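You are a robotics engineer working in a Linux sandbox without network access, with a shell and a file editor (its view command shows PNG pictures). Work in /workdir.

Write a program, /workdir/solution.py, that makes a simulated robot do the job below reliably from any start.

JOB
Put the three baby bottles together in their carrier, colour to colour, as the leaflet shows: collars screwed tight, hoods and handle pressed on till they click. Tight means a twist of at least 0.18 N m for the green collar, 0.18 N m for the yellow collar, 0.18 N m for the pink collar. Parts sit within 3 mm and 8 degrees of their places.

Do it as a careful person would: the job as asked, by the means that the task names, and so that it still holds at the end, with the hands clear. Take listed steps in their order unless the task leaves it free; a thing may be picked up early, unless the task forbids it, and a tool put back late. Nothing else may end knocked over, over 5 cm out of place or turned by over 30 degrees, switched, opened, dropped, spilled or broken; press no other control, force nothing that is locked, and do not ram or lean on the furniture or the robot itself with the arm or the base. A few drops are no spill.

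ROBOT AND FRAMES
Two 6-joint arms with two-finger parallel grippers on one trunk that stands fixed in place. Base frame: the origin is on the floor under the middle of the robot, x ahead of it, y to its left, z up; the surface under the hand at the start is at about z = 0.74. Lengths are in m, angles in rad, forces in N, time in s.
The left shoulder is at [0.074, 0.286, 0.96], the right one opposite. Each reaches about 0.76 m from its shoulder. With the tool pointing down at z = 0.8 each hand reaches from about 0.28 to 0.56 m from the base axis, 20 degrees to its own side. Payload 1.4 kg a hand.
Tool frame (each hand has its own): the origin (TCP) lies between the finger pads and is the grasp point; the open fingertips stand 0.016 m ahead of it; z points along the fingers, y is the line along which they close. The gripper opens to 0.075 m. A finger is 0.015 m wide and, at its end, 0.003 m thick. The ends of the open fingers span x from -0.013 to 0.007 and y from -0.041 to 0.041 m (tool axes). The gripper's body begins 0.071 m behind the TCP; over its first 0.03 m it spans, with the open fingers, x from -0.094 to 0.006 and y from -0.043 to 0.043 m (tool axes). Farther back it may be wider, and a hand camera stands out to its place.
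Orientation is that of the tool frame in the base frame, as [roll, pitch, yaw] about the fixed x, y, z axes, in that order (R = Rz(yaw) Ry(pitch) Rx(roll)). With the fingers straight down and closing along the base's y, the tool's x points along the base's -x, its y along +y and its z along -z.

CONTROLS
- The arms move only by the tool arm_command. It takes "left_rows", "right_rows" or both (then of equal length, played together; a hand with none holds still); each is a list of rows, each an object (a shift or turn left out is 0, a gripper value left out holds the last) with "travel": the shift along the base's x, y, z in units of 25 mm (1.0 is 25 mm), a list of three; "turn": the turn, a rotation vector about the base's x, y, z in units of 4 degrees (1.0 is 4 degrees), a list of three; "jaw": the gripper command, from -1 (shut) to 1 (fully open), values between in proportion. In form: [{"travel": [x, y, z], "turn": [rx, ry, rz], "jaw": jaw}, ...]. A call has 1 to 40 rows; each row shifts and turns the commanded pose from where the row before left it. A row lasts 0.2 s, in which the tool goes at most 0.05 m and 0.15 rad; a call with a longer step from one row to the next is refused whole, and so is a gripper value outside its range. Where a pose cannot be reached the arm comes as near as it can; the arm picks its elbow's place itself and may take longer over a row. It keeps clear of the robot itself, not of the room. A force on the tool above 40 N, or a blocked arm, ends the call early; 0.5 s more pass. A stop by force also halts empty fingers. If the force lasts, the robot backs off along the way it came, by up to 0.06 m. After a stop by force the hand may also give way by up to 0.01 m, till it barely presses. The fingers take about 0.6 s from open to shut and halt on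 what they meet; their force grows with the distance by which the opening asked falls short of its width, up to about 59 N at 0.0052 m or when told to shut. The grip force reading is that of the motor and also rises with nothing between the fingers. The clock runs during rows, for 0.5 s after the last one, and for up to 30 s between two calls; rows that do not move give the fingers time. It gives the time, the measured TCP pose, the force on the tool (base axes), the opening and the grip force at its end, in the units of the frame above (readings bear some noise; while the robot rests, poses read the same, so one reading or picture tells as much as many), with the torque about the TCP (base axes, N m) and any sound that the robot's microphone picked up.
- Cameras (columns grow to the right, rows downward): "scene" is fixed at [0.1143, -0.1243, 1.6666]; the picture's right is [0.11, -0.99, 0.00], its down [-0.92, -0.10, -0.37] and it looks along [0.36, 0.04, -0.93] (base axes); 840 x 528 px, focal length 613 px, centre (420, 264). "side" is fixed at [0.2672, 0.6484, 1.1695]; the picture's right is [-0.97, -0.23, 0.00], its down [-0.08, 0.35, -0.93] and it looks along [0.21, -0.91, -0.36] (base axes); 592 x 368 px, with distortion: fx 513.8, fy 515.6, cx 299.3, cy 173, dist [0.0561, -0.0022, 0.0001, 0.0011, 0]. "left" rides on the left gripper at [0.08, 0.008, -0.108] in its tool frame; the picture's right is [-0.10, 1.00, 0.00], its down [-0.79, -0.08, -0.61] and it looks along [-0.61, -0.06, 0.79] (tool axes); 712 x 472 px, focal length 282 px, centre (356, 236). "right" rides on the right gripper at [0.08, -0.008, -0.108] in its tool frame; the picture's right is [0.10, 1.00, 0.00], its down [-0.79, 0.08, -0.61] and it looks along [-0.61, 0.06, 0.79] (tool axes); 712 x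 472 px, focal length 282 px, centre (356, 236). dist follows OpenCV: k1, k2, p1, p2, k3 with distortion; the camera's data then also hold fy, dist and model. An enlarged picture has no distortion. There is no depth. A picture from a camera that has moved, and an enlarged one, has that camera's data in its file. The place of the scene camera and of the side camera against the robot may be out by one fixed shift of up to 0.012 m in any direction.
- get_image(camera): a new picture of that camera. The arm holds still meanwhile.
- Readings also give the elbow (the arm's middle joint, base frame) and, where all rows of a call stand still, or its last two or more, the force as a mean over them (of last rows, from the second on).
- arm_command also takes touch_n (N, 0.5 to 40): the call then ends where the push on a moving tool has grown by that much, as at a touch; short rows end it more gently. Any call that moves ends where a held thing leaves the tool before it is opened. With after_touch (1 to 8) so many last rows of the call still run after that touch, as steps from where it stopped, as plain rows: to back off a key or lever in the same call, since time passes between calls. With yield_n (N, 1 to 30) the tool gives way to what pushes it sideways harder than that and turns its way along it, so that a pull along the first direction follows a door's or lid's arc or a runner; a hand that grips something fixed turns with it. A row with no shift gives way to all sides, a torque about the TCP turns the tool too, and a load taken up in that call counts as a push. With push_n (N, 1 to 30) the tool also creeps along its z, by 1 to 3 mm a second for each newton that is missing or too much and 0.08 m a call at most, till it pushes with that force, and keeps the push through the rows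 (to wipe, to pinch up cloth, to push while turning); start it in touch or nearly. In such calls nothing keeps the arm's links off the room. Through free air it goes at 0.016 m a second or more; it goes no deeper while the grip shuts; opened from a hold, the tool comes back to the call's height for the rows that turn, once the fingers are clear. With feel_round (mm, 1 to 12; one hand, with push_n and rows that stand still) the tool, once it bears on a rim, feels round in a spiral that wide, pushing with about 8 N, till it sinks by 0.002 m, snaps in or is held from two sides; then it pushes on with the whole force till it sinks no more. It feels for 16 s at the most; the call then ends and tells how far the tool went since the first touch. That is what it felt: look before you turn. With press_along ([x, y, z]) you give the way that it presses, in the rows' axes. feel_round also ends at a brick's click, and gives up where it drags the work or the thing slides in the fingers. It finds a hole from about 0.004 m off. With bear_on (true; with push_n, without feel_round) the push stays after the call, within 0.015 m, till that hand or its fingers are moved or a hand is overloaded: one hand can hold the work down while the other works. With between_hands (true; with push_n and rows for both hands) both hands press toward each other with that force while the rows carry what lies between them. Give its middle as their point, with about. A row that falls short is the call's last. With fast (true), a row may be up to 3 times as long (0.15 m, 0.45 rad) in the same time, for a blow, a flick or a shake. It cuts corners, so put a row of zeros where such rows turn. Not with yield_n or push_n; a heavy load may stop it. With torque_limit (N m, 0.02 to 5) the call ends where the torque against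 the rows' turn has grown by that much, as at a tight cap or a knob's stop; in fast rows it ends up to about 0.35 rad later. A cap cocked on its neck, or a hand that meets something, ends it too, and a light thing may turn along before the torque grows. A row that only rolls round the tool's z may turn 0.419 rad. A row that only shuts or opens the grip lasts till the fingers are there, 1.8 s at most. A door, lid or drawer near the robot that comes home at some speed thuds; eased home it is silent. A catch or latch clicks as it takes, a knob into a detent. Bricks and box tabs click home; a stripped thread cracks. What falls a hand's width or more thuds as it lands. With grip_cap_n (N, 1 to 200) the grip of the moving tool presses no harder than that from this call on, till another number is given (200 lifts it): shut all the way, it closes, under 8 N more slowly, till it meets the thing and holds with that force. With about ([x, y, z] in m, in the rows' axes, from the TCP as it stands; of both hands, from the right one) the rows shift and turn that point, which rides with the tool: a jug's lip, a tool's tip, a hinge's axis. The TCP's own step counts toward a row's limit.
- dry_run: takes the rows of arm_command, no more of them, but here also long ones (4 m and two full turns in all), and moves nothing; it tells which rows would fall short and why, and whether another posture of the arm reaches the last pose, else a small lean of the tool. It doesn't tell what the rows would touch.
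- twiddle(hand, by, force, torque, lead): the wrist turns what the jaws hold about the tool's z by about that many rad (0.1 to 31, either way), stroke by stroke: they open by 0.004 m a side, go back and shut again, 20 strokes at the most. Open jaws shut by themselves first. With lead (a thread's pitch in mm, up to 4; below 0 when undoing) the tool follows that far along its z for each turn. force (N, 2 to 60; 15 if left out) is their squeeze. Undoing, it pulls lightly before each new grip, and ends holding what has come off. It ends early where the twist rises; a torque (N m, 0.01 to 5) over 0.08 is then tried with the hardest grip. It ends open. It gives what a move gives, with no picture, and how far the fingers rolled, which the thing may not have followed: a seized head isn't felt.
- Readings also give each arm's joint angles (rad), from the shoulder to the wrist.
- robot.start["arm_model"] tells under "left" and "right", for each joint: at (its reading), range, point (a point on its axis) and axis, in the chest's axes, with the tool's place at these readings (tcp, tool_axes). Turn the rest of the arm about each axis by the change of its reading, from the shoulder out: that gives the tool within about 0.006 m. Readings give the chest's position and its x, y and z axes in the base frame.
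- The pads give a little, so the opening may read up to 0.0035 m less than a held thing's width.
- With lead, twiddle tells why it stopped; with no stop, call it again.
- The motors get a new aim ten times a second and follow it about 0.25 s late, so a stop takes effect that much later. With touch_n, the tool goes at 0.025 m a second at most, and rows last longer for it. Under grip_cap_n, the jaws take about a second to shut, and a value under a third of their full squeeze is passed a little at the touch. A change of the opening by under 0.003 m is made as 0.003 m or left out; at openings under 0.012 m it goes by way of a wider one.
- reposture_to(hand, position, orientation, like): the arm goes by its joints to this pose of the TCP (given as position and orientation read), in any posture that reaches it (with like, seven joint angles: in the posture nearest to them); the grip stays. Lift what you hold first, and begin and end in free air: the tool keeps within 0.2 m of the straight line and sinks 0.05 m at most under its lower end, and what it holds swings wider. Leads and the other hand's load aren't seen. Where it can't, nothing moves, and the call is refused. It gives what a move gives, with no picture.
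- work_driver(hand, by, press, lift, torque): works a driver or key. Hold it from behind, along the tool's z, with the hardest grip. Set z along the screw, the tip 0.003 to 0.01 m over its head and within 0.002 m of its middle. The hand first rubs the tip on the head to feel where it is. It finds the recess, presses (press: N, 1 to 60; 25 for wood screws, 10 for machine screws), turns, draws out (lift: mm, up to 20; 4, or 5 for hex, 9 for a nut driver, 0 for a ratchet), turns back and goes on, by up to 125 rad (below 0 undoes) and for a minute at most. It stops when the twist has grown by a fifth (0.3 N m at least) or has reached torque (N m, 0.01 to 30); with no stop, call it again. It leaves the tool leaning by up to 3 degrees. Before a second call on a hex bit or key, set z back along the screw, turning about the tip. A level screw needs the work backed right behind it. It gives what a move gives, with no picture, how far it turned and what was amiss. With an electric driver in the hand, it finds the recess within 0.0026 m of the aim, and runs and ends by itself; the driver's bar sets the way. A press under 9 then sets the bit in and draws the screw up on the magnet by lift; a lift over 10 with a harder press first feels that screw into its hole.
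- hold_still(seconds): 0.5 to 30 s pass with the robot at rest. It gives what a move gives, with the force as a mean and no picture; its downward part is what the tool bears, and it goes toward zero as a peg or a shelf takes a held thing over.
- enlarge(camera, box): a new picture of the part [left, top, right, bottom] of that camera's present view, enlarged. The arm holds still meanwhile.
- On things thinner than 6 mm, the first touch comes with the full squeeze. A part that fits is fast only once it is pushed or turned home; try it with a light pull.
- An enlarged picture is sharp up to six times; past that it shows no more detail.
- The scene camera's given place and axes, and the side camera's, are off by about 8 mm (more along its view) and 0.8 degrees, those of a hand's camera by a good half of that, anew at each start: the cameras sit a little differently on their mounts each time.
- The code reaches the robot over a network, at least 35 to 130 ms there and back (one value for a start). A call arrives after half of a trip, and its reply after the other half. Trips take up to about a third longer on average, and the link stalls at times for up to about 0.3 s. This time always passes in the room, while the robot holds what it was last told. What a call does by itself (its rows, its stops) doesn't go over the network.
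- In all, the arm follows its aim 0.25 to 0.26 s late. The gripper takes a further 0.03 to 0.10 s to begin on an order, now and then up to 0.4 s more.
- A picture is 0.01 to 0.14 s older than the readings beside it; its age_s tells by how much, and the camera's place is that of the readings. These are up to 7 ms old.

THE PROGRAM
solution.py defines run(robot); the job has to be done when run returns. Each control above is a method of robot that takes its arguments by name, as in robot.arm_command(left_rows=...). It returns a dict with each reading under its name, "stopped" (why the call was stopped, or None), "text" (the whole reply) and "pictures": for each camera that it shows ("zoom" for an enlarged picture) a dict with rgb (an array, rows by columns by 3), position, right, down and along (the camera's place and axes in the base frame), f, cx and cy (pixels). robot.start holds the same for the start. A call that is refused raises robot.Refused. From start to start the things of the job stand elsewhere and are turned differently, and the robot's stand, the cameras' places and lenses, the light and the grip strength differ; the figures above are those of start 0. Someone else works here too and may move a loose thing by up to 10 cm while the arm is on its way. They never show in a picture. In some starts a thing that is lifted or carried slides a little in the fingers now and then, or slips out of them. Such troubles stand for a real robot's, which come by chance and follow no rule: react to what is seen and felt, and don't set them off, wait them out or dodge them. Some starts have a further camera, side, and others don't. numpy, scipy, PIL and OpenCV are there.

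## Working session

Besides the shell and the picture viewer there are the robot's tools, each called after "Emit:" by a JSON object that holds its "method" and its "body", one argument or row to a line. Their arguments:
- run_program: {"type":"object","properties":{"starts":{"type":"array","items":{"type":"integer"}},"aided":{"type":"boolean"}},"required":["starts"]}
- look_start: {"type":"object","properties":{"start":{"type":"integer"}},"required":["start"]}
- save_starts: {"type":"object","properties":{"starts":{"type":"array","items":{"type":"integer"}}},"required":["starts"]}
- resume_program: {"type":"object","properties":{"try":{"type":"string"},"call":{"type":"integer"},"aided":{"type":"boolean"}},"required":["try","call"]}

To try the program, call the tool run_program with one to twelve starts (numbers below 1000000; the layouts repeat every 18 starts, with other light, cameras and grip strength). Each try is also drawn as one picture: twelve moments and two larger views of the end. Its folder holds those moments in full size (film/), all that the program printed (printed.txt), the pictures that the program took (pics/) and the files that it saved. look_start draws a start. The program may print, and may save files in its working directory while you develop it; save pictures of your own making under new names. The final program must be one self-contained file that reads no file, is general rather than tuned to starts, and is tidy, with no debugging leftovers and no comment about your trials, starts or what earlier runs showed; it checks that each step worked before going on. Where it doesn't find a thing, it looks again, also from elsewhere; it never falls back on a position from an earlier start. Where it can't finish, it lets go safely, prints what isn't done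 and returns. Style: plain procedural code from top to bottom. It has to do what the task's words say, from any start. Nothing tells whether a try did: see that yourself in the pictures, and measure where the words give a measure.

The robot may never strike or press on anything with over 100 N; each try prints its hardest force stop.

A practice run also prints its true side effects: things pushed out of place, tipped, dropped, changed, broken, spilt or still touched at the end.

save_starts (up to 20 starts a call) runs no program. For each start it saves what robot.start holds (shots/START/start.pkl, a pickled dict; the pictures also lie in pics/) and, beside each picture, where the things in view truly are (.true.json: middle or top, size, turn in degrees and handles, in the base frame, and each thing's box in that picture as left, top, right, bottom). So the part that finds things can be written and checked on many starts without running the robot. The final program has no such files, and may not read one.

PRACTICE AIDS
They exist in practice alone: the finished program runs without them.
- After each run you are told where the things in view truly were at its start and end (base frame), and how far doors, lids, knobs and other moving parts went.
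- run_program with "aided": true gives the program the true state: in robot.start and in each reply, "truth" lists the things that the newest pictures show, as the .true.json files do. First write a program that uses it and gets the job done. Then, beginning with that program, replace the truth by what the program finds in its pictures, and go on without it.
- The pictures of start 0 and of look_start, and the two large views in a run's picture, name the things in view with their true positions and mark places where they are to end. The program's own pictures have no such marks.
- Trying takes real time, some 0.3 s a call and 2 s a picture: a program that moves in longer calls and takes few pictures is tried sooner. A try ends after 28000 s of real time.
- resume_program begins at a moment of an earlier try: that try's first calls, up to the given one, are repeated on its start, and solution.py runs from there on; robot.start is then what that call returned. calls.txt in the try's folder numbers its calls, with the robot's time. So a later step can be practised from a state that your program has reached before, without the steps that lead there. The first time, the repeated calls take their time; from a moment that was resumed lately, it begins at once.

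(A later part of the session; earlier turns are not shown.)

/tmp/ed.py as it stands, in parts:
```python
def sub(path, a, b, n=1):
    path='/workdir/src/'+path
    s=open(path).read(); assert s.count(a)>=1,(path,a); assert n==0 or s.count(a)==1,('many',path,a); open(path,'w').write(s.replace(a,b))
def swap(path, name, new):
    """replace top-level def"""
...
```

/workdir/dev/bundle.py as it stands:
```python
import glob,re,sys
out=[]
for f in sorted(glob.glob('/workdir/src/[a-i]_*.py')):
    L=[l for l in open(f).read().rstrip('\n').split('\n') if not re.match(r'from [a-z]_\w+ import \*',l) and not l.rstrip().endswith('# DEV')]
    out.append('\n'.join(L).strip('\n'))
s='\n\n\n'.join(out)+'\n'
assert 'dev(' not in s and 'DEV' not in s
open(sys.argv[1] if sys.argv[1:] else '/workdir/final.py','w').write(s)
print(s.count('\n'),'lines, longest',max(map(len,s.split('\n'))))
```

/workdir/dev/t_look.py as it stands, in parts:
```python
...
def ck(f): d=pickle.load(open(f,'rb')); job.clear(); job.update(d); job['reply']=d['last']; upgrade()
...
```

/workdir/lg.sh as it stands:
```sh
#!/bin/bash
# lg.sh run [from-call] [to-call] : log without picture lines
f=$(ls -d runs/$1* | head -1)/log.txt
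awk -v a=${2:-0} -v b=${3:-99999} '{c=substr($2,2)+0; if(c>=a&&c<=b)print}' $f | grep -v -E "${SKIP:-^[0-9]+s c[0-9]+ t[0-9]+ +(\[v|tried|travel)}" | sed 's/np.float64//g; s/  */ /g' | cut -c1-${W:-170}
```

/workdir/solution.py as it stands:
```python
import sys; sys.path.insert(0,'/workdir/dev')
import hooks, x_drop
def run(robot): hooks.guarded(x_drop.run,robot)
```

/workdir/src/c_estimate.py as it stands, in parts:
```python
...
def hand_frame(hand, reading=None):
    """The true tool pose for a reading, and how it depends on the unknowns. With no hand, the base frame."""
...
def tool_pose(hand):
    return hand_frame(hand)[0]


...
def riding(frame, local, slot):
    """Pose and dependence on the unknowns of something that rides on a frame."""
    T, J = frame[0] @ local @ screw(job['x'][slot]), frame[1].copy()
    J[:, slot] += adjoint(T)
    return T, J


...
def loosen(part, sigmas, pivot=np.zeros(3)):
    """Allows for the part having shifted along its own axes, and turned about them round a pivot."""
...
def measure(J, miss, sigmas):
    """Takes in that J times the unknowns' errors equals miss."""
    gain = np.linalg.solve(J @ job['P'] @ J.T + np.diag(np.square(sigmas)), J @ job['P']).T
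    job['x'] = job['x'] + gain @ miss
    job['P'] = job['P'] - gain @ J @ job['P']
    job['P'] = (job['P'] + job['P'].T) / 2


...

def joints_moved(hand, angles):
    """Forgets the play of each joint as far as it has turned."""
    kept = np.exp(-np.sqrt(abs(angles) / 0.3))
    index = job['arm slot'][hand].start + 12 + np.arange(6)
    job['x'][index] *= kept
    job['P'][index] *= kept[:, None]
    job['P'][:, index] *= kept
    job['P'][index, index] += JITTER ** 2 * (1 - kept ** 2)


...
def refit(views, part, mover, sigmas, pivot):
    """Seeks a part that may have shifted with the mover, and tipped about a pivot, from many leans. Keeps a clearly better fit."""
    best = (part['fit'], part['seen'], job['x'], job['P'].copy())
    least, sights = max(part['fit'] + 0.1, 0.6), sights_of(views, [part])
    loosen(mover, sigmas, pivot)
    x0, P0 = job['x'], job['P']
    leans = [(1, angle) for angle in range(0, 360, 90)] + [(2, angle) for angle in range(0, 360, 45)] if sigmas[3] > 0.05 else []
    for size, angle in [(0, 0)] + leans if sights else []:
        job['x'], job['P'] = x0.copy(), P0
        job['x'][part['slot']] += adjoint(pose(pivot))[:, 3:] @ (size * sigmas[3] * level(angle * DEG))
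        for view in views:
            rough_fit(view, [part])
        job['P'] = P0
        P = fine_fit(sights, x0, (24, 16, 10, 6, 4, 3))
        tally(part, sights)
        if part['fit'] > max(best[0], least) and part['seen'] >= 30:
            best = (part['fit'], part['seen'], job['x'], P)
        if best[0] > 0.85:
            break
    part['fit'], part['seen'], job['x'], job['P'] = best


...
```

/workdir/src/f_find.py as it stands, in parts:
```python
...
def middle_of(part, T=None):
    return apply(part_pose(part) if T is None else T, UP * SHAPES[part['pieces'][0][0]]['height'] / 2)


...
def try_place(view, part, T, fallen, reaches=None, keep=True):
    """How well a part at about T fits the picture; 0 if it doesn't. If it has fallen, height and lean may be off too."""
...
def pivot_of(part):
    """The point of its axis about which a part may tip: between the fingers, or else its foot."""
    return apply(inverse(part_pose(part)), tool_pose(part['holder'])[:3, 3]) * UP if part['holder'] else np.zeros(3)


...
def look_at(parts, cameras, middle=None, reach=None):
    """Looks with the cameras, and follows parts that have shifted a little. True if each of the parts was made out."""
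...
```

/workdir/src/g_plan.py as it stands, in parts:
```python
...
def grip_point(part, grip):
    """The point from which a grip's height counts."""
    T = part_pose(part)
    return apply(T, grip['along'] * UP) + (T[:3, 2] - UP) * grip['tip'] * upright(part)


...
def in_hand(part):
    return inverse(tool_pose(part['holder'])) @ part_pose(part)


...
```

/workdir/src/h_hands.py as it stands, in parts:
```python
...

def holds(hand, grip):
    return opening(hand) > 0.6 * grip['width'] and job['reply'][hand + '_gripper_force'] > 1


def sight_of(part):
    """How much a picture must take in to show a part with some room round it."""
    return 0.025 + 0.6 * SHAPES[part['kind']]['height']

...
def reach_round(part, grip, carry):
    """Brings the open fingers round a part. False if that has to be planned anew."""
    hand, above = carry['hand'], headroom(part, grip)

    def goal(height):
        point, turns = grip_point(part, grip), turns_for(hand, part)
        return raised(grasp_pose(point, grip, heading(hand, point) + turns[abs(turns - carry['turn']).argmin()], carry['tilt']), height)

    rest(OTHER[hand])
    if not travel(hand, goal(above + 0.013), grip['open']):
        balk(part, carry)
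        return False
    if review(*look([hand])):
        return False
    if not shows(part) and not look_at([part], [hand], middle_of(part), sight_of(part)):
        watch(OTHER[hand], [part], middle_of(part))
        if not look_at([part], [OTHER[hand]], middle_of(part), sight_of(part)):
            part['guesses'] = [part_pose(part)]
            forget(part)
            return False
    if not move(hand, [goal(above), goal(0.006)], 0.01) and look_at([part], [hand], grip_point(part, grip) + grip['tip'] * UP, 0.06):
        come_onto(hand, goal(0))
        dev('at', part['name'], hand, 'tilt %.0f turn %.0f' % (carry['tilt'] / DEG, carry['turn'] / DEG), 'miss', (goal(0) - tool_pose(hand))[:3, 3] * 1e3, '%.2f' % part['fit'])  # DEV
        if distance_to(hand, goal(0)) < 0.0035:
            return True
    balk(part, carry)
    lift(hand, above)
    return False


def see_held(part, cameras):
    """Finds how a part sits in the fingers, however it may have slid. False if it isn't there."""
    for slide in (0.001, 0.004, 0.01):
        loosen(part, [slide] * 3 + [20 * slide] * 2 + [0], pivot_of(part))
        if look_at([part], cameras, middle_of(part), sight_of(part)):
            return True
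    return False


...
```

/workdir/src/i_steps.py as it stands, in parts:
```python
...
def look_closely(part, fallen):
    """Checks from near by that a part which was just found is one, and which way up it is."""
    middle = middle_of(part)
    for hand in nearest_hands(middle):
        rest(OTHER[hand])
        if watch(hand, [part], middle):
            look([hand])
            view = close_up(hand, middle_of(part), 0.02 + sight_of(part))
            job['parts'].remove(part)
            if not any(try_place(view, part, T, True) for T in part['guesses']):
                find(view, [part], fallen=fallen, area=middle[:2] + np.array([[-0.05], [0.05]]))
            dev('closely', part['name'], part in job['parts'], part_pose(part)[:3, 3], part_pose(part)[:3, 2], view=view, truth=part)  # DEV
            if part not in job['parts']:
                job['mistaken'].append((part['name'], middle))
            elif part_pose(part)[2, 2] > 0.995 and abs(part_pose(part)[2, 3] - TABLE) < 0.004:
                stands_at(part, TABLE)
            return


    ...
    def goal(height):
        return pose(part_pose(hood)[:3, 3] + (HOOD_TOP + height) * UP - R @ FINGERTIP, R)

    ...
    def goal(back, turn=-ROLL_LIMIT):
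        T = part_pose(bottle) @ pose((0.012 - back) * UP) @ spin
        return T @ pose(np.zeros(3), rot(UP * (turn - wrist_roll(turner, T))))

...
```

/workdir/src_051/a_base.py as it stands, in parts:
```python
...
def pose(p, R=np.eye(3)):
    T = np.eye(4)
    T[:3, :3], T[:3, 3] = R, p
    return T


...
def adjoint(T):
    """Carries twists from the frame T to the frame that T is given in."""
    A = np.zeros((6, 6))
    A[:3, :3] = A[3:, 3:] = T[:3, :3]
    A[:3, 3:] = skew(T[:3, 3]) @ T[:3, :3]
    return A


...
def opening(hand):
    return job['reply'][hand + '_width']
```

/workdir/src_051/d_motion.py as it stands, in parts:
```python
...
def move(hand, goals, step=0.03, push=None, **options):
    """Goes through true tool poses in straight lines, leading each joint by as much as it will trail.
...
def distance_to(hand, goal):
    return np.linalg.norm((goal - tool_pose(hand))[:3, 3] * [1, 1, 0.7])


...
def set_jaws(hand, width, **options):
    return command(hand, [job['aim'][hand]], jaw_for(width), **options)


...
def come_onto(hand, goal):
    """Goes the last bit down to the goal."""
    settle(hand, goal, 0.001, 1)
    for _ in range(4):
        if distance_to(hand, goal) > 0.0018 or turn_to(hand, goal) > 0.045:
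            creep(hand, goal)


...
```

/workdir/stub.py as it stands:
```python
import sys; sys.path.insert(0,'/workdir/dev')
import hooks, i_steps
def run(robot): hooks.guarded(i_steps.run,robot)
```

View /workdir/view/a.png

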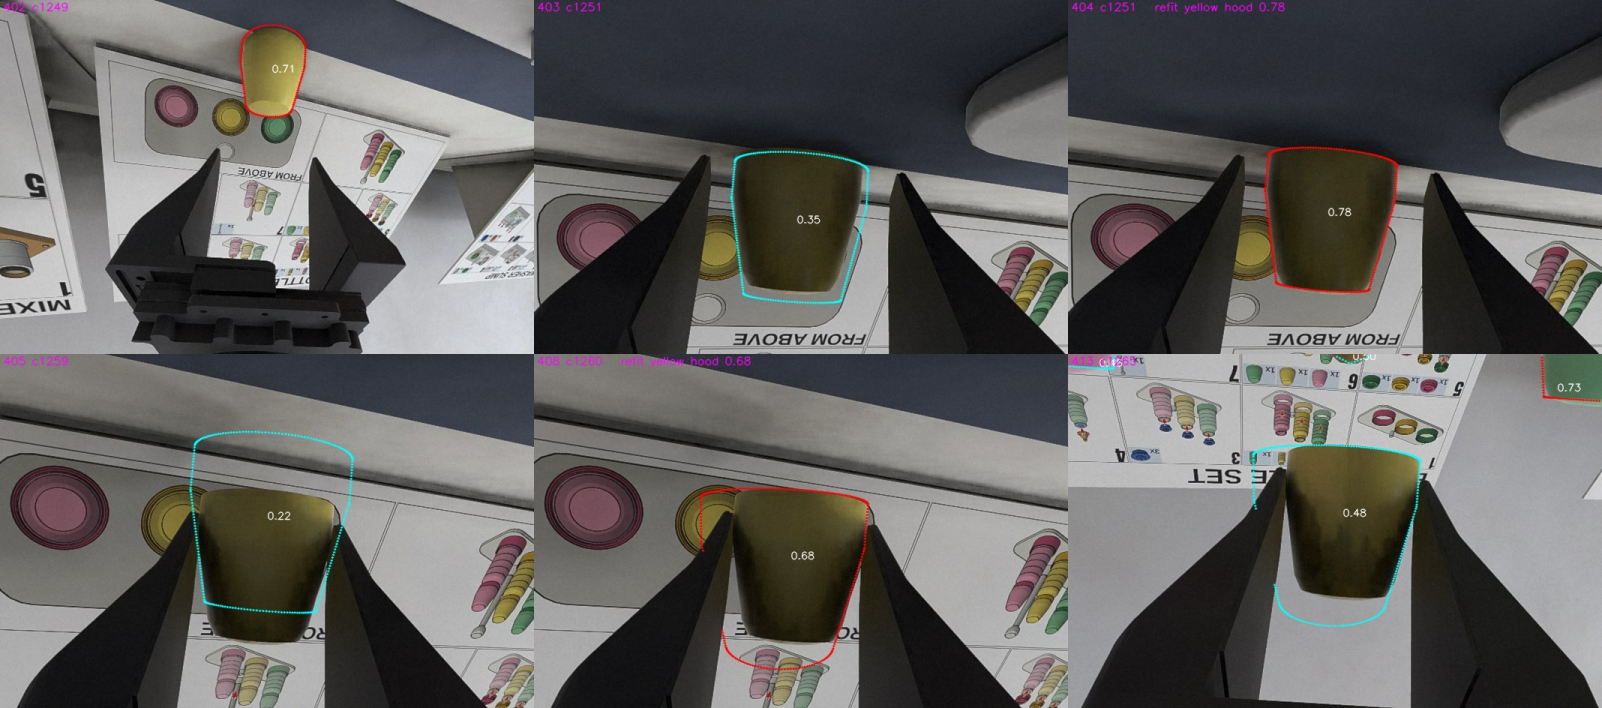

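```bash
cd /workdir/dev; cat > t_held.py <<'EOF'
from t_look import *
import collections
d=collections.defaultdict(list)
for run in sorted(glob.glob('/workdir/runs/05[123]*')):
  for c in re.findall(r'<over c(\d+)>',open(run+'/log.txt').read()):
    ck(f'{run}/c{c}.pkl'); p=[p for p in job['parts'] if p['holder']][0]; h=p['holder']; L=in_hand(p); near=L[:3,3]-L[:3,2]*(L[:3,3]@L[:3,2])
    d[p['kind']+str(len(p['pieces']))].append((near[1]*1e3,L[1,2]/DEG,job['reply'][h+'_gripper_force'],opening(h)*1e3))
for k,v in d.items(): v=np.array(v); print(k,len(v),*[f'{n} {np.percentile(v[:,i],[0,5,50,95,100]).round(1)}' for i,n in enumerate(('y','lean','force','open'))])
EOF
python3 t_held.py; cd ..; SKIP='tried|home|creep|pre ' W=220 ./lg.sh 053_start604 700 760;  grep -h -E "NOT HELD|LOST" runs/04[5-9]*/log.txt runs/05[012]*/log.txt | cut -c1-120
```

```text
bottle1 59 y [-0.2 -0.1  0.   0.2  0.3] lean [-0.4 -0.3 -0.   0.3  0.6] force [15.5 15.8 16.4 18.4 18.7] open [45.4 45.6 46.  46.3 46.3]
vent1 56 y [-0.2 -0.2 -0.   0.2  0.2] lean [-0.6 -0.5  0.   0.4  0.6] force [ 7.4  8.6 13.4 16.  16.5] open [32.1 32.2 33.  33.6 33.8]
teat1 54 y [-1.1 -0.5 -0.1  0.6  0.8] lean [-3.4 -1.5 -0.1  2.2  2.4] force [ 5.4  5.7  7.6 10.  10.5] open [19.5 19.8 20.2 20.8 20.9]
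collar1 52 y [-0.2 -0.1  0.   0.2  0.2] lean [-0.5 -0.3  0.   0.3  0.5] force [20.3 20.6 21.8 24.4 27.1] open [43.5 43.5 43.9 44.3 44.3]
bottle4 53 y [-0.8 -0.6 -0.1  0.5  0.8] lean [-1.1 -0.8 -0.1  0.6  1.4] force [16.  20.1 55.1 59.3 60.1] open [43.2 43.2 43.7 46.1 47.3]
hood1 46 y [-1.1 -1.   0.1  1.   1.1] lean [-0.9 -0.8 -0.   1.1  1.8] force [ 9.2  9.3 10.8 12.4 13.3] open [41.6 41.8 42.5 42.9 42.9]
handle1 14 y [-0.1 -0.1  0.1  0.3  0.4] lean [-0.5 -0.5  0.1  0.6  1. ] force [31.1 31.4 32.8 34.9 34.9] open [28.3 28.3 28.7 28.9 28.9]
1108s c701 t1079 [v217 right bo0.83/223 ho0.86/111 bo0.86/239 co0.96/250]
1111s c703 t1083 [v218 right bo0.82/198 bo0.89/91 bo0.82/242 ca0.97/137 co0.90/249]
1111s c703 t1083 stroke [ -0.1 -0. 105.7] 0.90 TRUE [0.568, -0.087] z0.853 y171.0 t0
1112s c704 t1086 == tighten <twisted c704>
1112s c704 t1086 travel right [ 0.565 -0.099 0.939] (7, (0.2519448657781641)) 7
1114s c706 t1088 [v219 right ]
1116s c708 t1090 [v220 right ho0.91/78 bo0.79/231 bo0.82/238 bo0.83/487 ca0.94/192]
1121s c713 t1104 at pink bottle right tilt 42 turn 20 miss [0.7 0.2 1.7] 0.83
1127s c716 t1107 [v221 right ]
1127s c716 t1107 held [77.5 -0.2 95.6] [0.661 0.598] 0.0437 0.92
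1128s c716 t1107 travel right [ 0.437 -0.109 1.103] (27, (0.637508668774576)) 18
1140s c717 t1113 REPLY stopped in row 18 (right hand): the held thing left the tool; the commanded pose is now the measured one thud, thud []
1140s c717 t1113 NOT TIGHT TRUE [0.423, -0.068] z0.73 y-12.0 t90
1140s c717 t1113 travel right [ 0.564 -0.099 0.908] (7, (0.4239968849374287)) 18
1142s c718 t1117 LOST pink bottle [ 0.568 -0.096 0.783]
1145s c721 t1122 FORGET pink bottle [ 0.566 -0.097 0.806]
1145s c721 t1122 travel right [ 0.246 -0.467 1.02 ] (2, (0.5819925372731408)) 14
1172s c726 t1126 searched scene [] [v222 scene ]
1172s c726 t1126 travel right [ 0.338 -0.105 0.865] (7, (0.5072364611371067)) 13
1181s c728 t1153 [v223 right ]
1182s c729 t1153 closely pink bottle True [ 0.56 -0.096 0.766] [0.038 0.017 0.999] [v224 right ho1.00/85 ha0.94/193 ca0.93/81 co1.00/53 bo0.97/33] TRUE [0.416, -0.066] z0.73 y-12.0 t90
1183s c729 t1153 == next pink bottle [ 0.56 -0.096] right 2.6 <bottle c729>
1184s c730 t1156 travel right [ 0.557 -0.1 0.957] (6, (0.3450158666112356)) 10
1186s c732 t1158 [v225 right bo0.04/224]
1187s c733 t1158 [v226 right bo0.03/307]
1189s c733 t1158 refit pink bottle 0.0261 [v227 right bo0.00/236]
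1189s c733 t1158 travel left [0.429 0.025 0.885] (3, (0.6034478308131225)) 14
1193s c735 t1165 [v228 left ho0.97/58 bo0.87/271 bo0.04/105 ho0.91/65 ca0.93/297 bo0.06/433]
1195s c735 t1165 refit pink bottle 0.0554 [v229 left ho0.97/58 bo0.87/271 bo0.04/105 ho0.91/65 ca0.93/297 bo0.06/485]
1195s c735 t1165 FORGET pink bottle [ 0.56 -0.096 0.766]
1195s c735 t1165 travel left [0.246 0.467 1.02 ] (6, (0.6049823032078382)) 15
1197s c736 t1171 travel right [ 0.246 -0.467 1.02 ] (2, (0.6016901767035986)) 15
1224s c741 t1174 searched scene [] [v230 scene ]
1225s c741 t1174 travel right [ 0.338 -0.105 0.865] (7, (0.506251353279975)) 13
1234s c743 t1201 [v231 right ]
1241s c744 t1201 closely pink bottle True [ 0.404 -0.127 0.764] [0.216 0.976 0.005] [v232 right ho0.99/87 ha0.92/196 ca0.91/81 co1.00/64 bo0.97/313] TRUE [0.416, -0.066] z0.73 y-12.0 t90
1245s c744 t1201 SHIFT pink bottle [ 0.404 -0.127 0.764] [0.216 0.976 0.005] cost=5.24 hand=left tilt=0.73 turn=-0.90 -0.0130 <shift c744>
1245s c744 t1201 travel right [ 0.246 -0.467 1.02 ] (7, (0.5303511553732406)) 13
1250s c746 t1216 travel left [ 0.418 -0.064 0.83 ] (4, (0.7066918197561326)) 23
1253s c748 t1222 [v233 left ]
1255s c750 t1224 [v234 left ho0.49/35 ha0.90/67 bo0.72/573]
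1259s c754 t1234 at pink bottle left tilt 42 turn -51 miss [-0.7 -0.5 1.6] 0.72
1264s c757 t1238 [v235 left ]
1266s c757 t1238 refit pink bottle 0.82 [v236 left ]
1266s c757 t1238 held [-45.9 -1.9 43. ] [ 9.3 56.5] 0.0458 0.82
1266s c757 t1238 set down 4.27 [0.44 0. 0.74]
1266s c757 t1238 travel left [ 0.44 -0. 0.833] (61, (0.5412834834506703)) 19
1279s c759 t1245 [v237 left ]
361s c234 t348 NOT HELD amber teat 0.0289 10.30 0.97
455s c305 t434 NOT HELD amber teat 0.0000 33.30 0.97
473s c317 t437 NOT HELD amber teat 0.0304 4.40 0.96
601s c410 t589 NOT HELD amber teat 0.0298 5.50 0.90
1184s c665 t998 NOT HELD amber teat 0.0000 29.10 0.94
759s c364 t550 NOT HELD amber teat 0.0000 1.60 0.97
902s c462 t692 NOT HELD amber teat 0.0278 2.80 0.92
924s c480 t721 NOT HELD amber teat 0.0294 5.60 0.91
976s c508 t779 NOT HELD amber teat 0.0159 4.00 0.95
1017s c536 t837 NOT HELD amber teat 0.0011 0.10 0.90
1078s c567 t894 NOT HELD amber teat 0.0076 45.80 0.37
1116s c590 t932 NOT HELD amber teat 0.0092 7.90 0.19
1154s c614 t974 NOT HELD amber teat 0.0086 8.50 0.29
1188s c635 t1006 NOT HELD amber teat 0.0086 8.70 0.23
1237s c659 t1046 NOT HELD amber teat 0.0084 8.50 0.12
940s c395 t610 LOST amber teat [ 0.566 -0.007  0.872]
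501s c220 t327 NOT HELD amber teat 0.0293 6.80 0.99
569s c251 t345 NOT HELD amber teat 0.0000 0.10 0.98
350s c234 t358 NOT HELD blue vent 0.0322 9.10 0.98
422s c282 t446 NOT HELD blue vent 0.0319 8.90 0.97
449s c302 t487 NOT HELD blue vent 0.0322 11.80 0.95
524s c358 t589 NOT HELD blue vent 0.0322 14.70 0.98
562s c384 t635 NOT HELD blue vent 0.0322 11.90 0.98
589s c404 t668 NOT HELD blue vent 0.0319 11.10 0.95
1575s c624 t1028 LOST green bottle [ 0.542 -0.05   0.79 ]
696s c289 t432 NOT HELD amber teat 0.0293 6.50 0.96
```

```bash
cd /workdir; SKIP='home|creep|pre ' W=250 ./lg.sh 053_start607 1024 1116 | grep -v "^ \|Trace" | head -50; ls runs/053_start607/film | tail -3
```

```text
2050s c1024 t1756 DROP hood pink hood [0.581 0.138 0.978] <drop c1024>
2054s c1026 t1761 LOST pink hood [0.581 0.138 0.983]
2057s c1029 t1766 FORGET pink hood [0.581 0.139 1.022]
2058s c1029 t1766 travel left [0.246 0.467 1.02 ] (2, (0.5531804957554884)) 14
2061s c1031 t1769 [v345 scene ]
2062s c1031 t1769 travel left [0.474 0.118 0.921] (1, (0.5020074690484828)) 12
2065s c1033 t1774 [v346 left ]
2066s c1035 t1774 [v347 left bo0.97/114 bo0.84/237 ca0.94/586]
2066s c1035 t1774 [v348 right ]
2066s c1035 t1774 sits pink bottle 0.2 -0.6 0.5 0.84 TRUE [0.593, 0.132] z0.747 y-134.0 t0
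2066s c1035 t1774 travel left [0.246 0.467 1.02 ] (1, (0.527642880868183)) 12
2078s c1040 t1778 searched scene ['pink hood'] [v349 scene ]
2078s c1040 t1778 travel left [0.353 0.238 1. ] (1, (0.27033555173195717)) 8
2084s c1045 t1785 searched left [] [v350 left ho1.00/33 bo0.85/92 ho1.00/88 bo0.55/184 ha0.79/158 ca0.81/180 ho0.74/99]
2085s c1045 t1785 travel left [0.505 0.198 0.959] (1, (0.17173100600472438)) 4
2088s c1047 t1788 [v351 left ho0.49/72]
2090s c1048 t1788 closely pink hood False [0.593 0.136 0.864] [-0.08 -0.104 0.991] [v352 left bo0.83/112 ho1.00/53 bo0.96/72 ha0.70/44 ca0.82/185 bo0.94/18] TRUE [0.578, 0.135] z0.854 y-45.0 t33
2090s c1048 t1788 travel left [0.246 0.467 1.02 ] (1, (0.4546360637548001)) 11
2092s c1049 t1792 travel right [ 0.353 -0.238 1. ] (1, (0.26831516179034)) 8
2102s c1054 t1795 searched right ['pink hood'] [v353 right ho1.00/67 bo1.00/22 ho0.99/95 bo0.67/89 ha0.95/191 ca0.92/180]
2102s c1054 t1795 travel right [ 0.246 -0.467 1.02 ] (1, (0.28462060159694724)) 8
2107s c1055 t1802 travel left [0.315 0.045 1. ] (1, (0.47697439991031043)) 12
2115s c1060 t1806 searched left ['pink hood'] [v354 left ho0.99/92 bo0.89/219 ho1.00/92 bo0.54/246 ha0.59/99 ca0.84/325 bo0.41/32]
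2115s c1060 t1806 travel left [0.246 0.467 1.02 ] (1, (0.5011018491597284)) 13
2119s c1061 t1813 travel right [ 0.315 -0.045 1. ] (1, (0.47538277695825076)) 13
2129s c1066 t1816 searched right ['pink hood'] [v355 right bo0.94/34 ho0.90/115 bo0.63/159 ha0.94/53 ca0.88/261 bo0.95/85]
2129s c1066 t1816 travel right [ 0.246 -0.467 1.02 ] (1, (0.5011086449312747)) 13
2134s c1067 t1825 travel left [0.355 0.352 1. ] (1, (0.16896138134469466)) 5
2143s c1072 t1826 searched left ['pink hood'] [v356 left bo0.88/216 ho0.94/67 bo0.53/208 ca0.83/340 bo0.83/216]
2143s c1072 t1826 travel left [0.246 0.467 1.02 ] (1, (0.18619412861581916)) 5
2147s c1073 t1834 travel right [ 0.355 -0.352 1. ] (1, (0.16042764442921173)) 5
2155s c1078 t1836 searched right ['pink hood'] [v357 right bo0.89/218 ho0.93/110 bo0.97/32 ha0.96/23 ca0.91/314 bo0.92/214]
2155s c1078 t1836 travel right [ 0.246 -0.467 1.02 ] (1, (0.18414807075041986)) 5
2158s c1079 t1842 travel left [0.432 0.127 1. ] (1, (0.4240852524165349)) 11
2166s c1084 t1845 searched left ['pink hood'] [v358 left ho0.92/119 bo0.91/217 ho0.97/101 bo0.65/161 ha0.77/13 ca0.79/357 bo0.84/206]
2166s c1084 t1845 travel left [0.246 0.467 1.02 ] (1, (0.45490287873957935)) 11
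2171s c1085 t1851 travel right [ 0.432 -0.127 1. ] (1, (0.426559352013988)) 11
2178s c1090 t1854 searched right ['pink hood'] [v359 right bo0.97/144 ho0.86/115 ha0.91/274 ca0.85/255 bo0.92/208]
2178s c1090 t1854 travel right [ 0.246 -0.467 1.02 ] (1, (0.449344857228624)) 11
2182s c1091 t1860 travel left [0.235 0.02 1. ] (1, (0.5169178621169117)) 14
2189s c1096 t1864 searched left ['pink hood'] [v360 left ho0.99/86 bo0.83/241 ho0.97/92 bo0.35/74 ca0.88/400 bo0.83/212]
2189s c1096 t1864 travel left [0.246 0.467 1.02 ] (1, (0.5359829797633828)) 14
2194s c1097 t1871 travel right [ 0.235 -0.02 1. ] (1, (0.5128005457884601)) 14
2201s c1102 t1874 searched right ['pink hood'] [v361 right bo0.92/178 ho0.92/118 bo0.00/7 ca0.90/285 bo0.88/230]
2201s c1102 t1874 travel right [ 0.246 -0.467 1.02 ] (1, (0.5351863288504772)) 14
2213s c1107 t1881 searched scene ['pink hood'] [v362 scene ]
2213s c1107 t1881 travel left [0.353 0.238 1. ] (1, (0.2686500739735603)) 8
2220s c1112 t1888 searched left [] [v363 left ho1.00/35 bo0.86/93 ho0.99/88 bo0.55/182 ha0.78/156 ca0.82/185 ho0.73/98]
2220s c1112 t1888 travel left [0.506 0.197 0.957] (1, (0.176536917269803)) 4
2223s c1114 t1891 [v364 left ]
09_1269s.png
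10_1565s.png
11_1906s.png
```

```bash
cd /workdir; cat > /tmp/e3.py <<'EOF'
import sys; sys.path.insert(0,'/tmp')
from ed import *
sub('c_estimate.py','''def joints_moved(hand, angles):''','''def between_fingers(part):
    """Takes in that a held part's axis runs midway between the fingers."""
    T, J = riding(hand_frame(None), part['local'], part['slot'])
    points = T[:3, 3] + np.outer(np.array([-0.02, 0.02]) - T[:3, 3] @ T[:3, 2], T[:3, 2])
    measure(np.array([(adjoint(pose(-point)) @ J)[1] for point in points]), -points[:, 1], [MM, MM])


def joints_moved(hand, angles):''')
sub('c_estimate.py','''    loosen(mover, sigmas, pivot)
''','''    loosen(mover, sigmas, pivot)
    if mover['holder']:
        between_fingers(mover)
''')
sub('h_hands.py','''[20 * slide] * 2 + [0], pivot_of(part))
''','''[20 * slide] * 2 + [0], pivot_of(part))
        between_fingers(part)
''')
swap('h_hands.py','holds','''
def holds(hand, grip):
    """Whether the fingers squeeze something; if they seem to have slackened, they are shut once more."""
    if opening(hand) > 0.6 * grip['width'] and job['reply'][hand + '_gripper_force'] < 2:
        set_jaws(hand, 0)
    return opening(hand) > 0.6 * grip['width']
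''')
sub('h_hands.py','''    if not move(hand, [goal(above), goal(0.006)], 0.01) and look_at([part], [hand], grip_point(part, grip) + grip['tip'] * UP, 0.06):
        come_onto(hand, goal(0))
        dev('at', part['name'], hand, 'tilt %.0f turn %.0f' % (carry['tilt'] / DEG, carry['turn'] / DEG), 'miss', (goal(0) - tool_pose(hand))[:3, 3] * 1e3, '%.2f' % part['fit'])  # DEV
        if distance_to(hand, goal(0)) < 0.0035:
            return True
''','''    middle = grip_point(part, grip) + grip['tip'] * UP
    if not move(hand, [goal(above), goal(0.006)], 0.01) and look_at([part], [hand], middle, 0.06):
        for _ in range(2):
            come_onto(hand, goal(0))
            job['miss'] = (goal(0) - tool_pose(hand))[:3, 3] * 1e3  # DEV
            look_at([part], [hand], middle, 0.06)
            dev('at', part['name'], hand, 'tilt %.0f turn %.0f' % (carry['tilt'] / DEG, carry['turn'] / DEG), 'miss', job['miss'], (goal(0) - tool_pose(hand))[:3, 3] * 1e3, '%.2f' % part['fit'])  # DEV
            if distance_to(hand, goal(0)) < 0.0035:
                return True
''')
sub('i_steps.py','''            if not any(try_place(view, part, T, True) for T in part['guesses']):
''','''            if not any(np.linalg.norm(middle_of(part, T) - middle) < 0.03 and try_place(view, part, T, True) for T in part['guesses']):
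''')
EOF
python3 /tmp/e3.py; grep -n "holds(" src/*.py | grep -v "def "
```

```text
src/h_hands.py:120:    if not holds(hand, grip) or opening(hand) > grip['widest']:
src/h_hands.py:125:        if not lift_clear(part) and holds(hand, grip) and see_held(part, [hand]):
src/h_hands.py:128:        if holds(hand, grip):
src/h_hands.py:146:    while spots and holds(hand, grip):
src/h_hands.py:150:        if np.isfinite(cost) and travel(hand, raised(goal, 0.03)) and holds(hand, grip):
src/h_hands.py:156:        if holds(hand, grip):
src/h_hands.py:218:        if not holds(hand, grip):
src/h_hands.py:248:        if not holds(hand, grip):
src/h_hands.py:302:        if clicked(seat) or above < height + 0.005 and holds(hand, grip):
src/i_steps.py:212:        if holds(hand, grip):
src/i_steps.py:310:    if not travel(hand, station(bottle)) or not holds(hand, grip) or not see_held(bottle, [hand]):
src/i_steps.py:323:            if not holds(hand, grip) or not see_held(bottle, [hand]):
src/i_steps.py:388:        if holds(carry['hand'], grip):
```

```bash
cd /workdir; cp stub.py solution.py; rm -rf src_054; cp -r src src_054; cd dev; timeout 200 python3 sim.py 5; python3 bundle.py
```

```text
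L5 ho:l45/5.3 ho:r33/5.6 13s
2494 lines, longest 146
```

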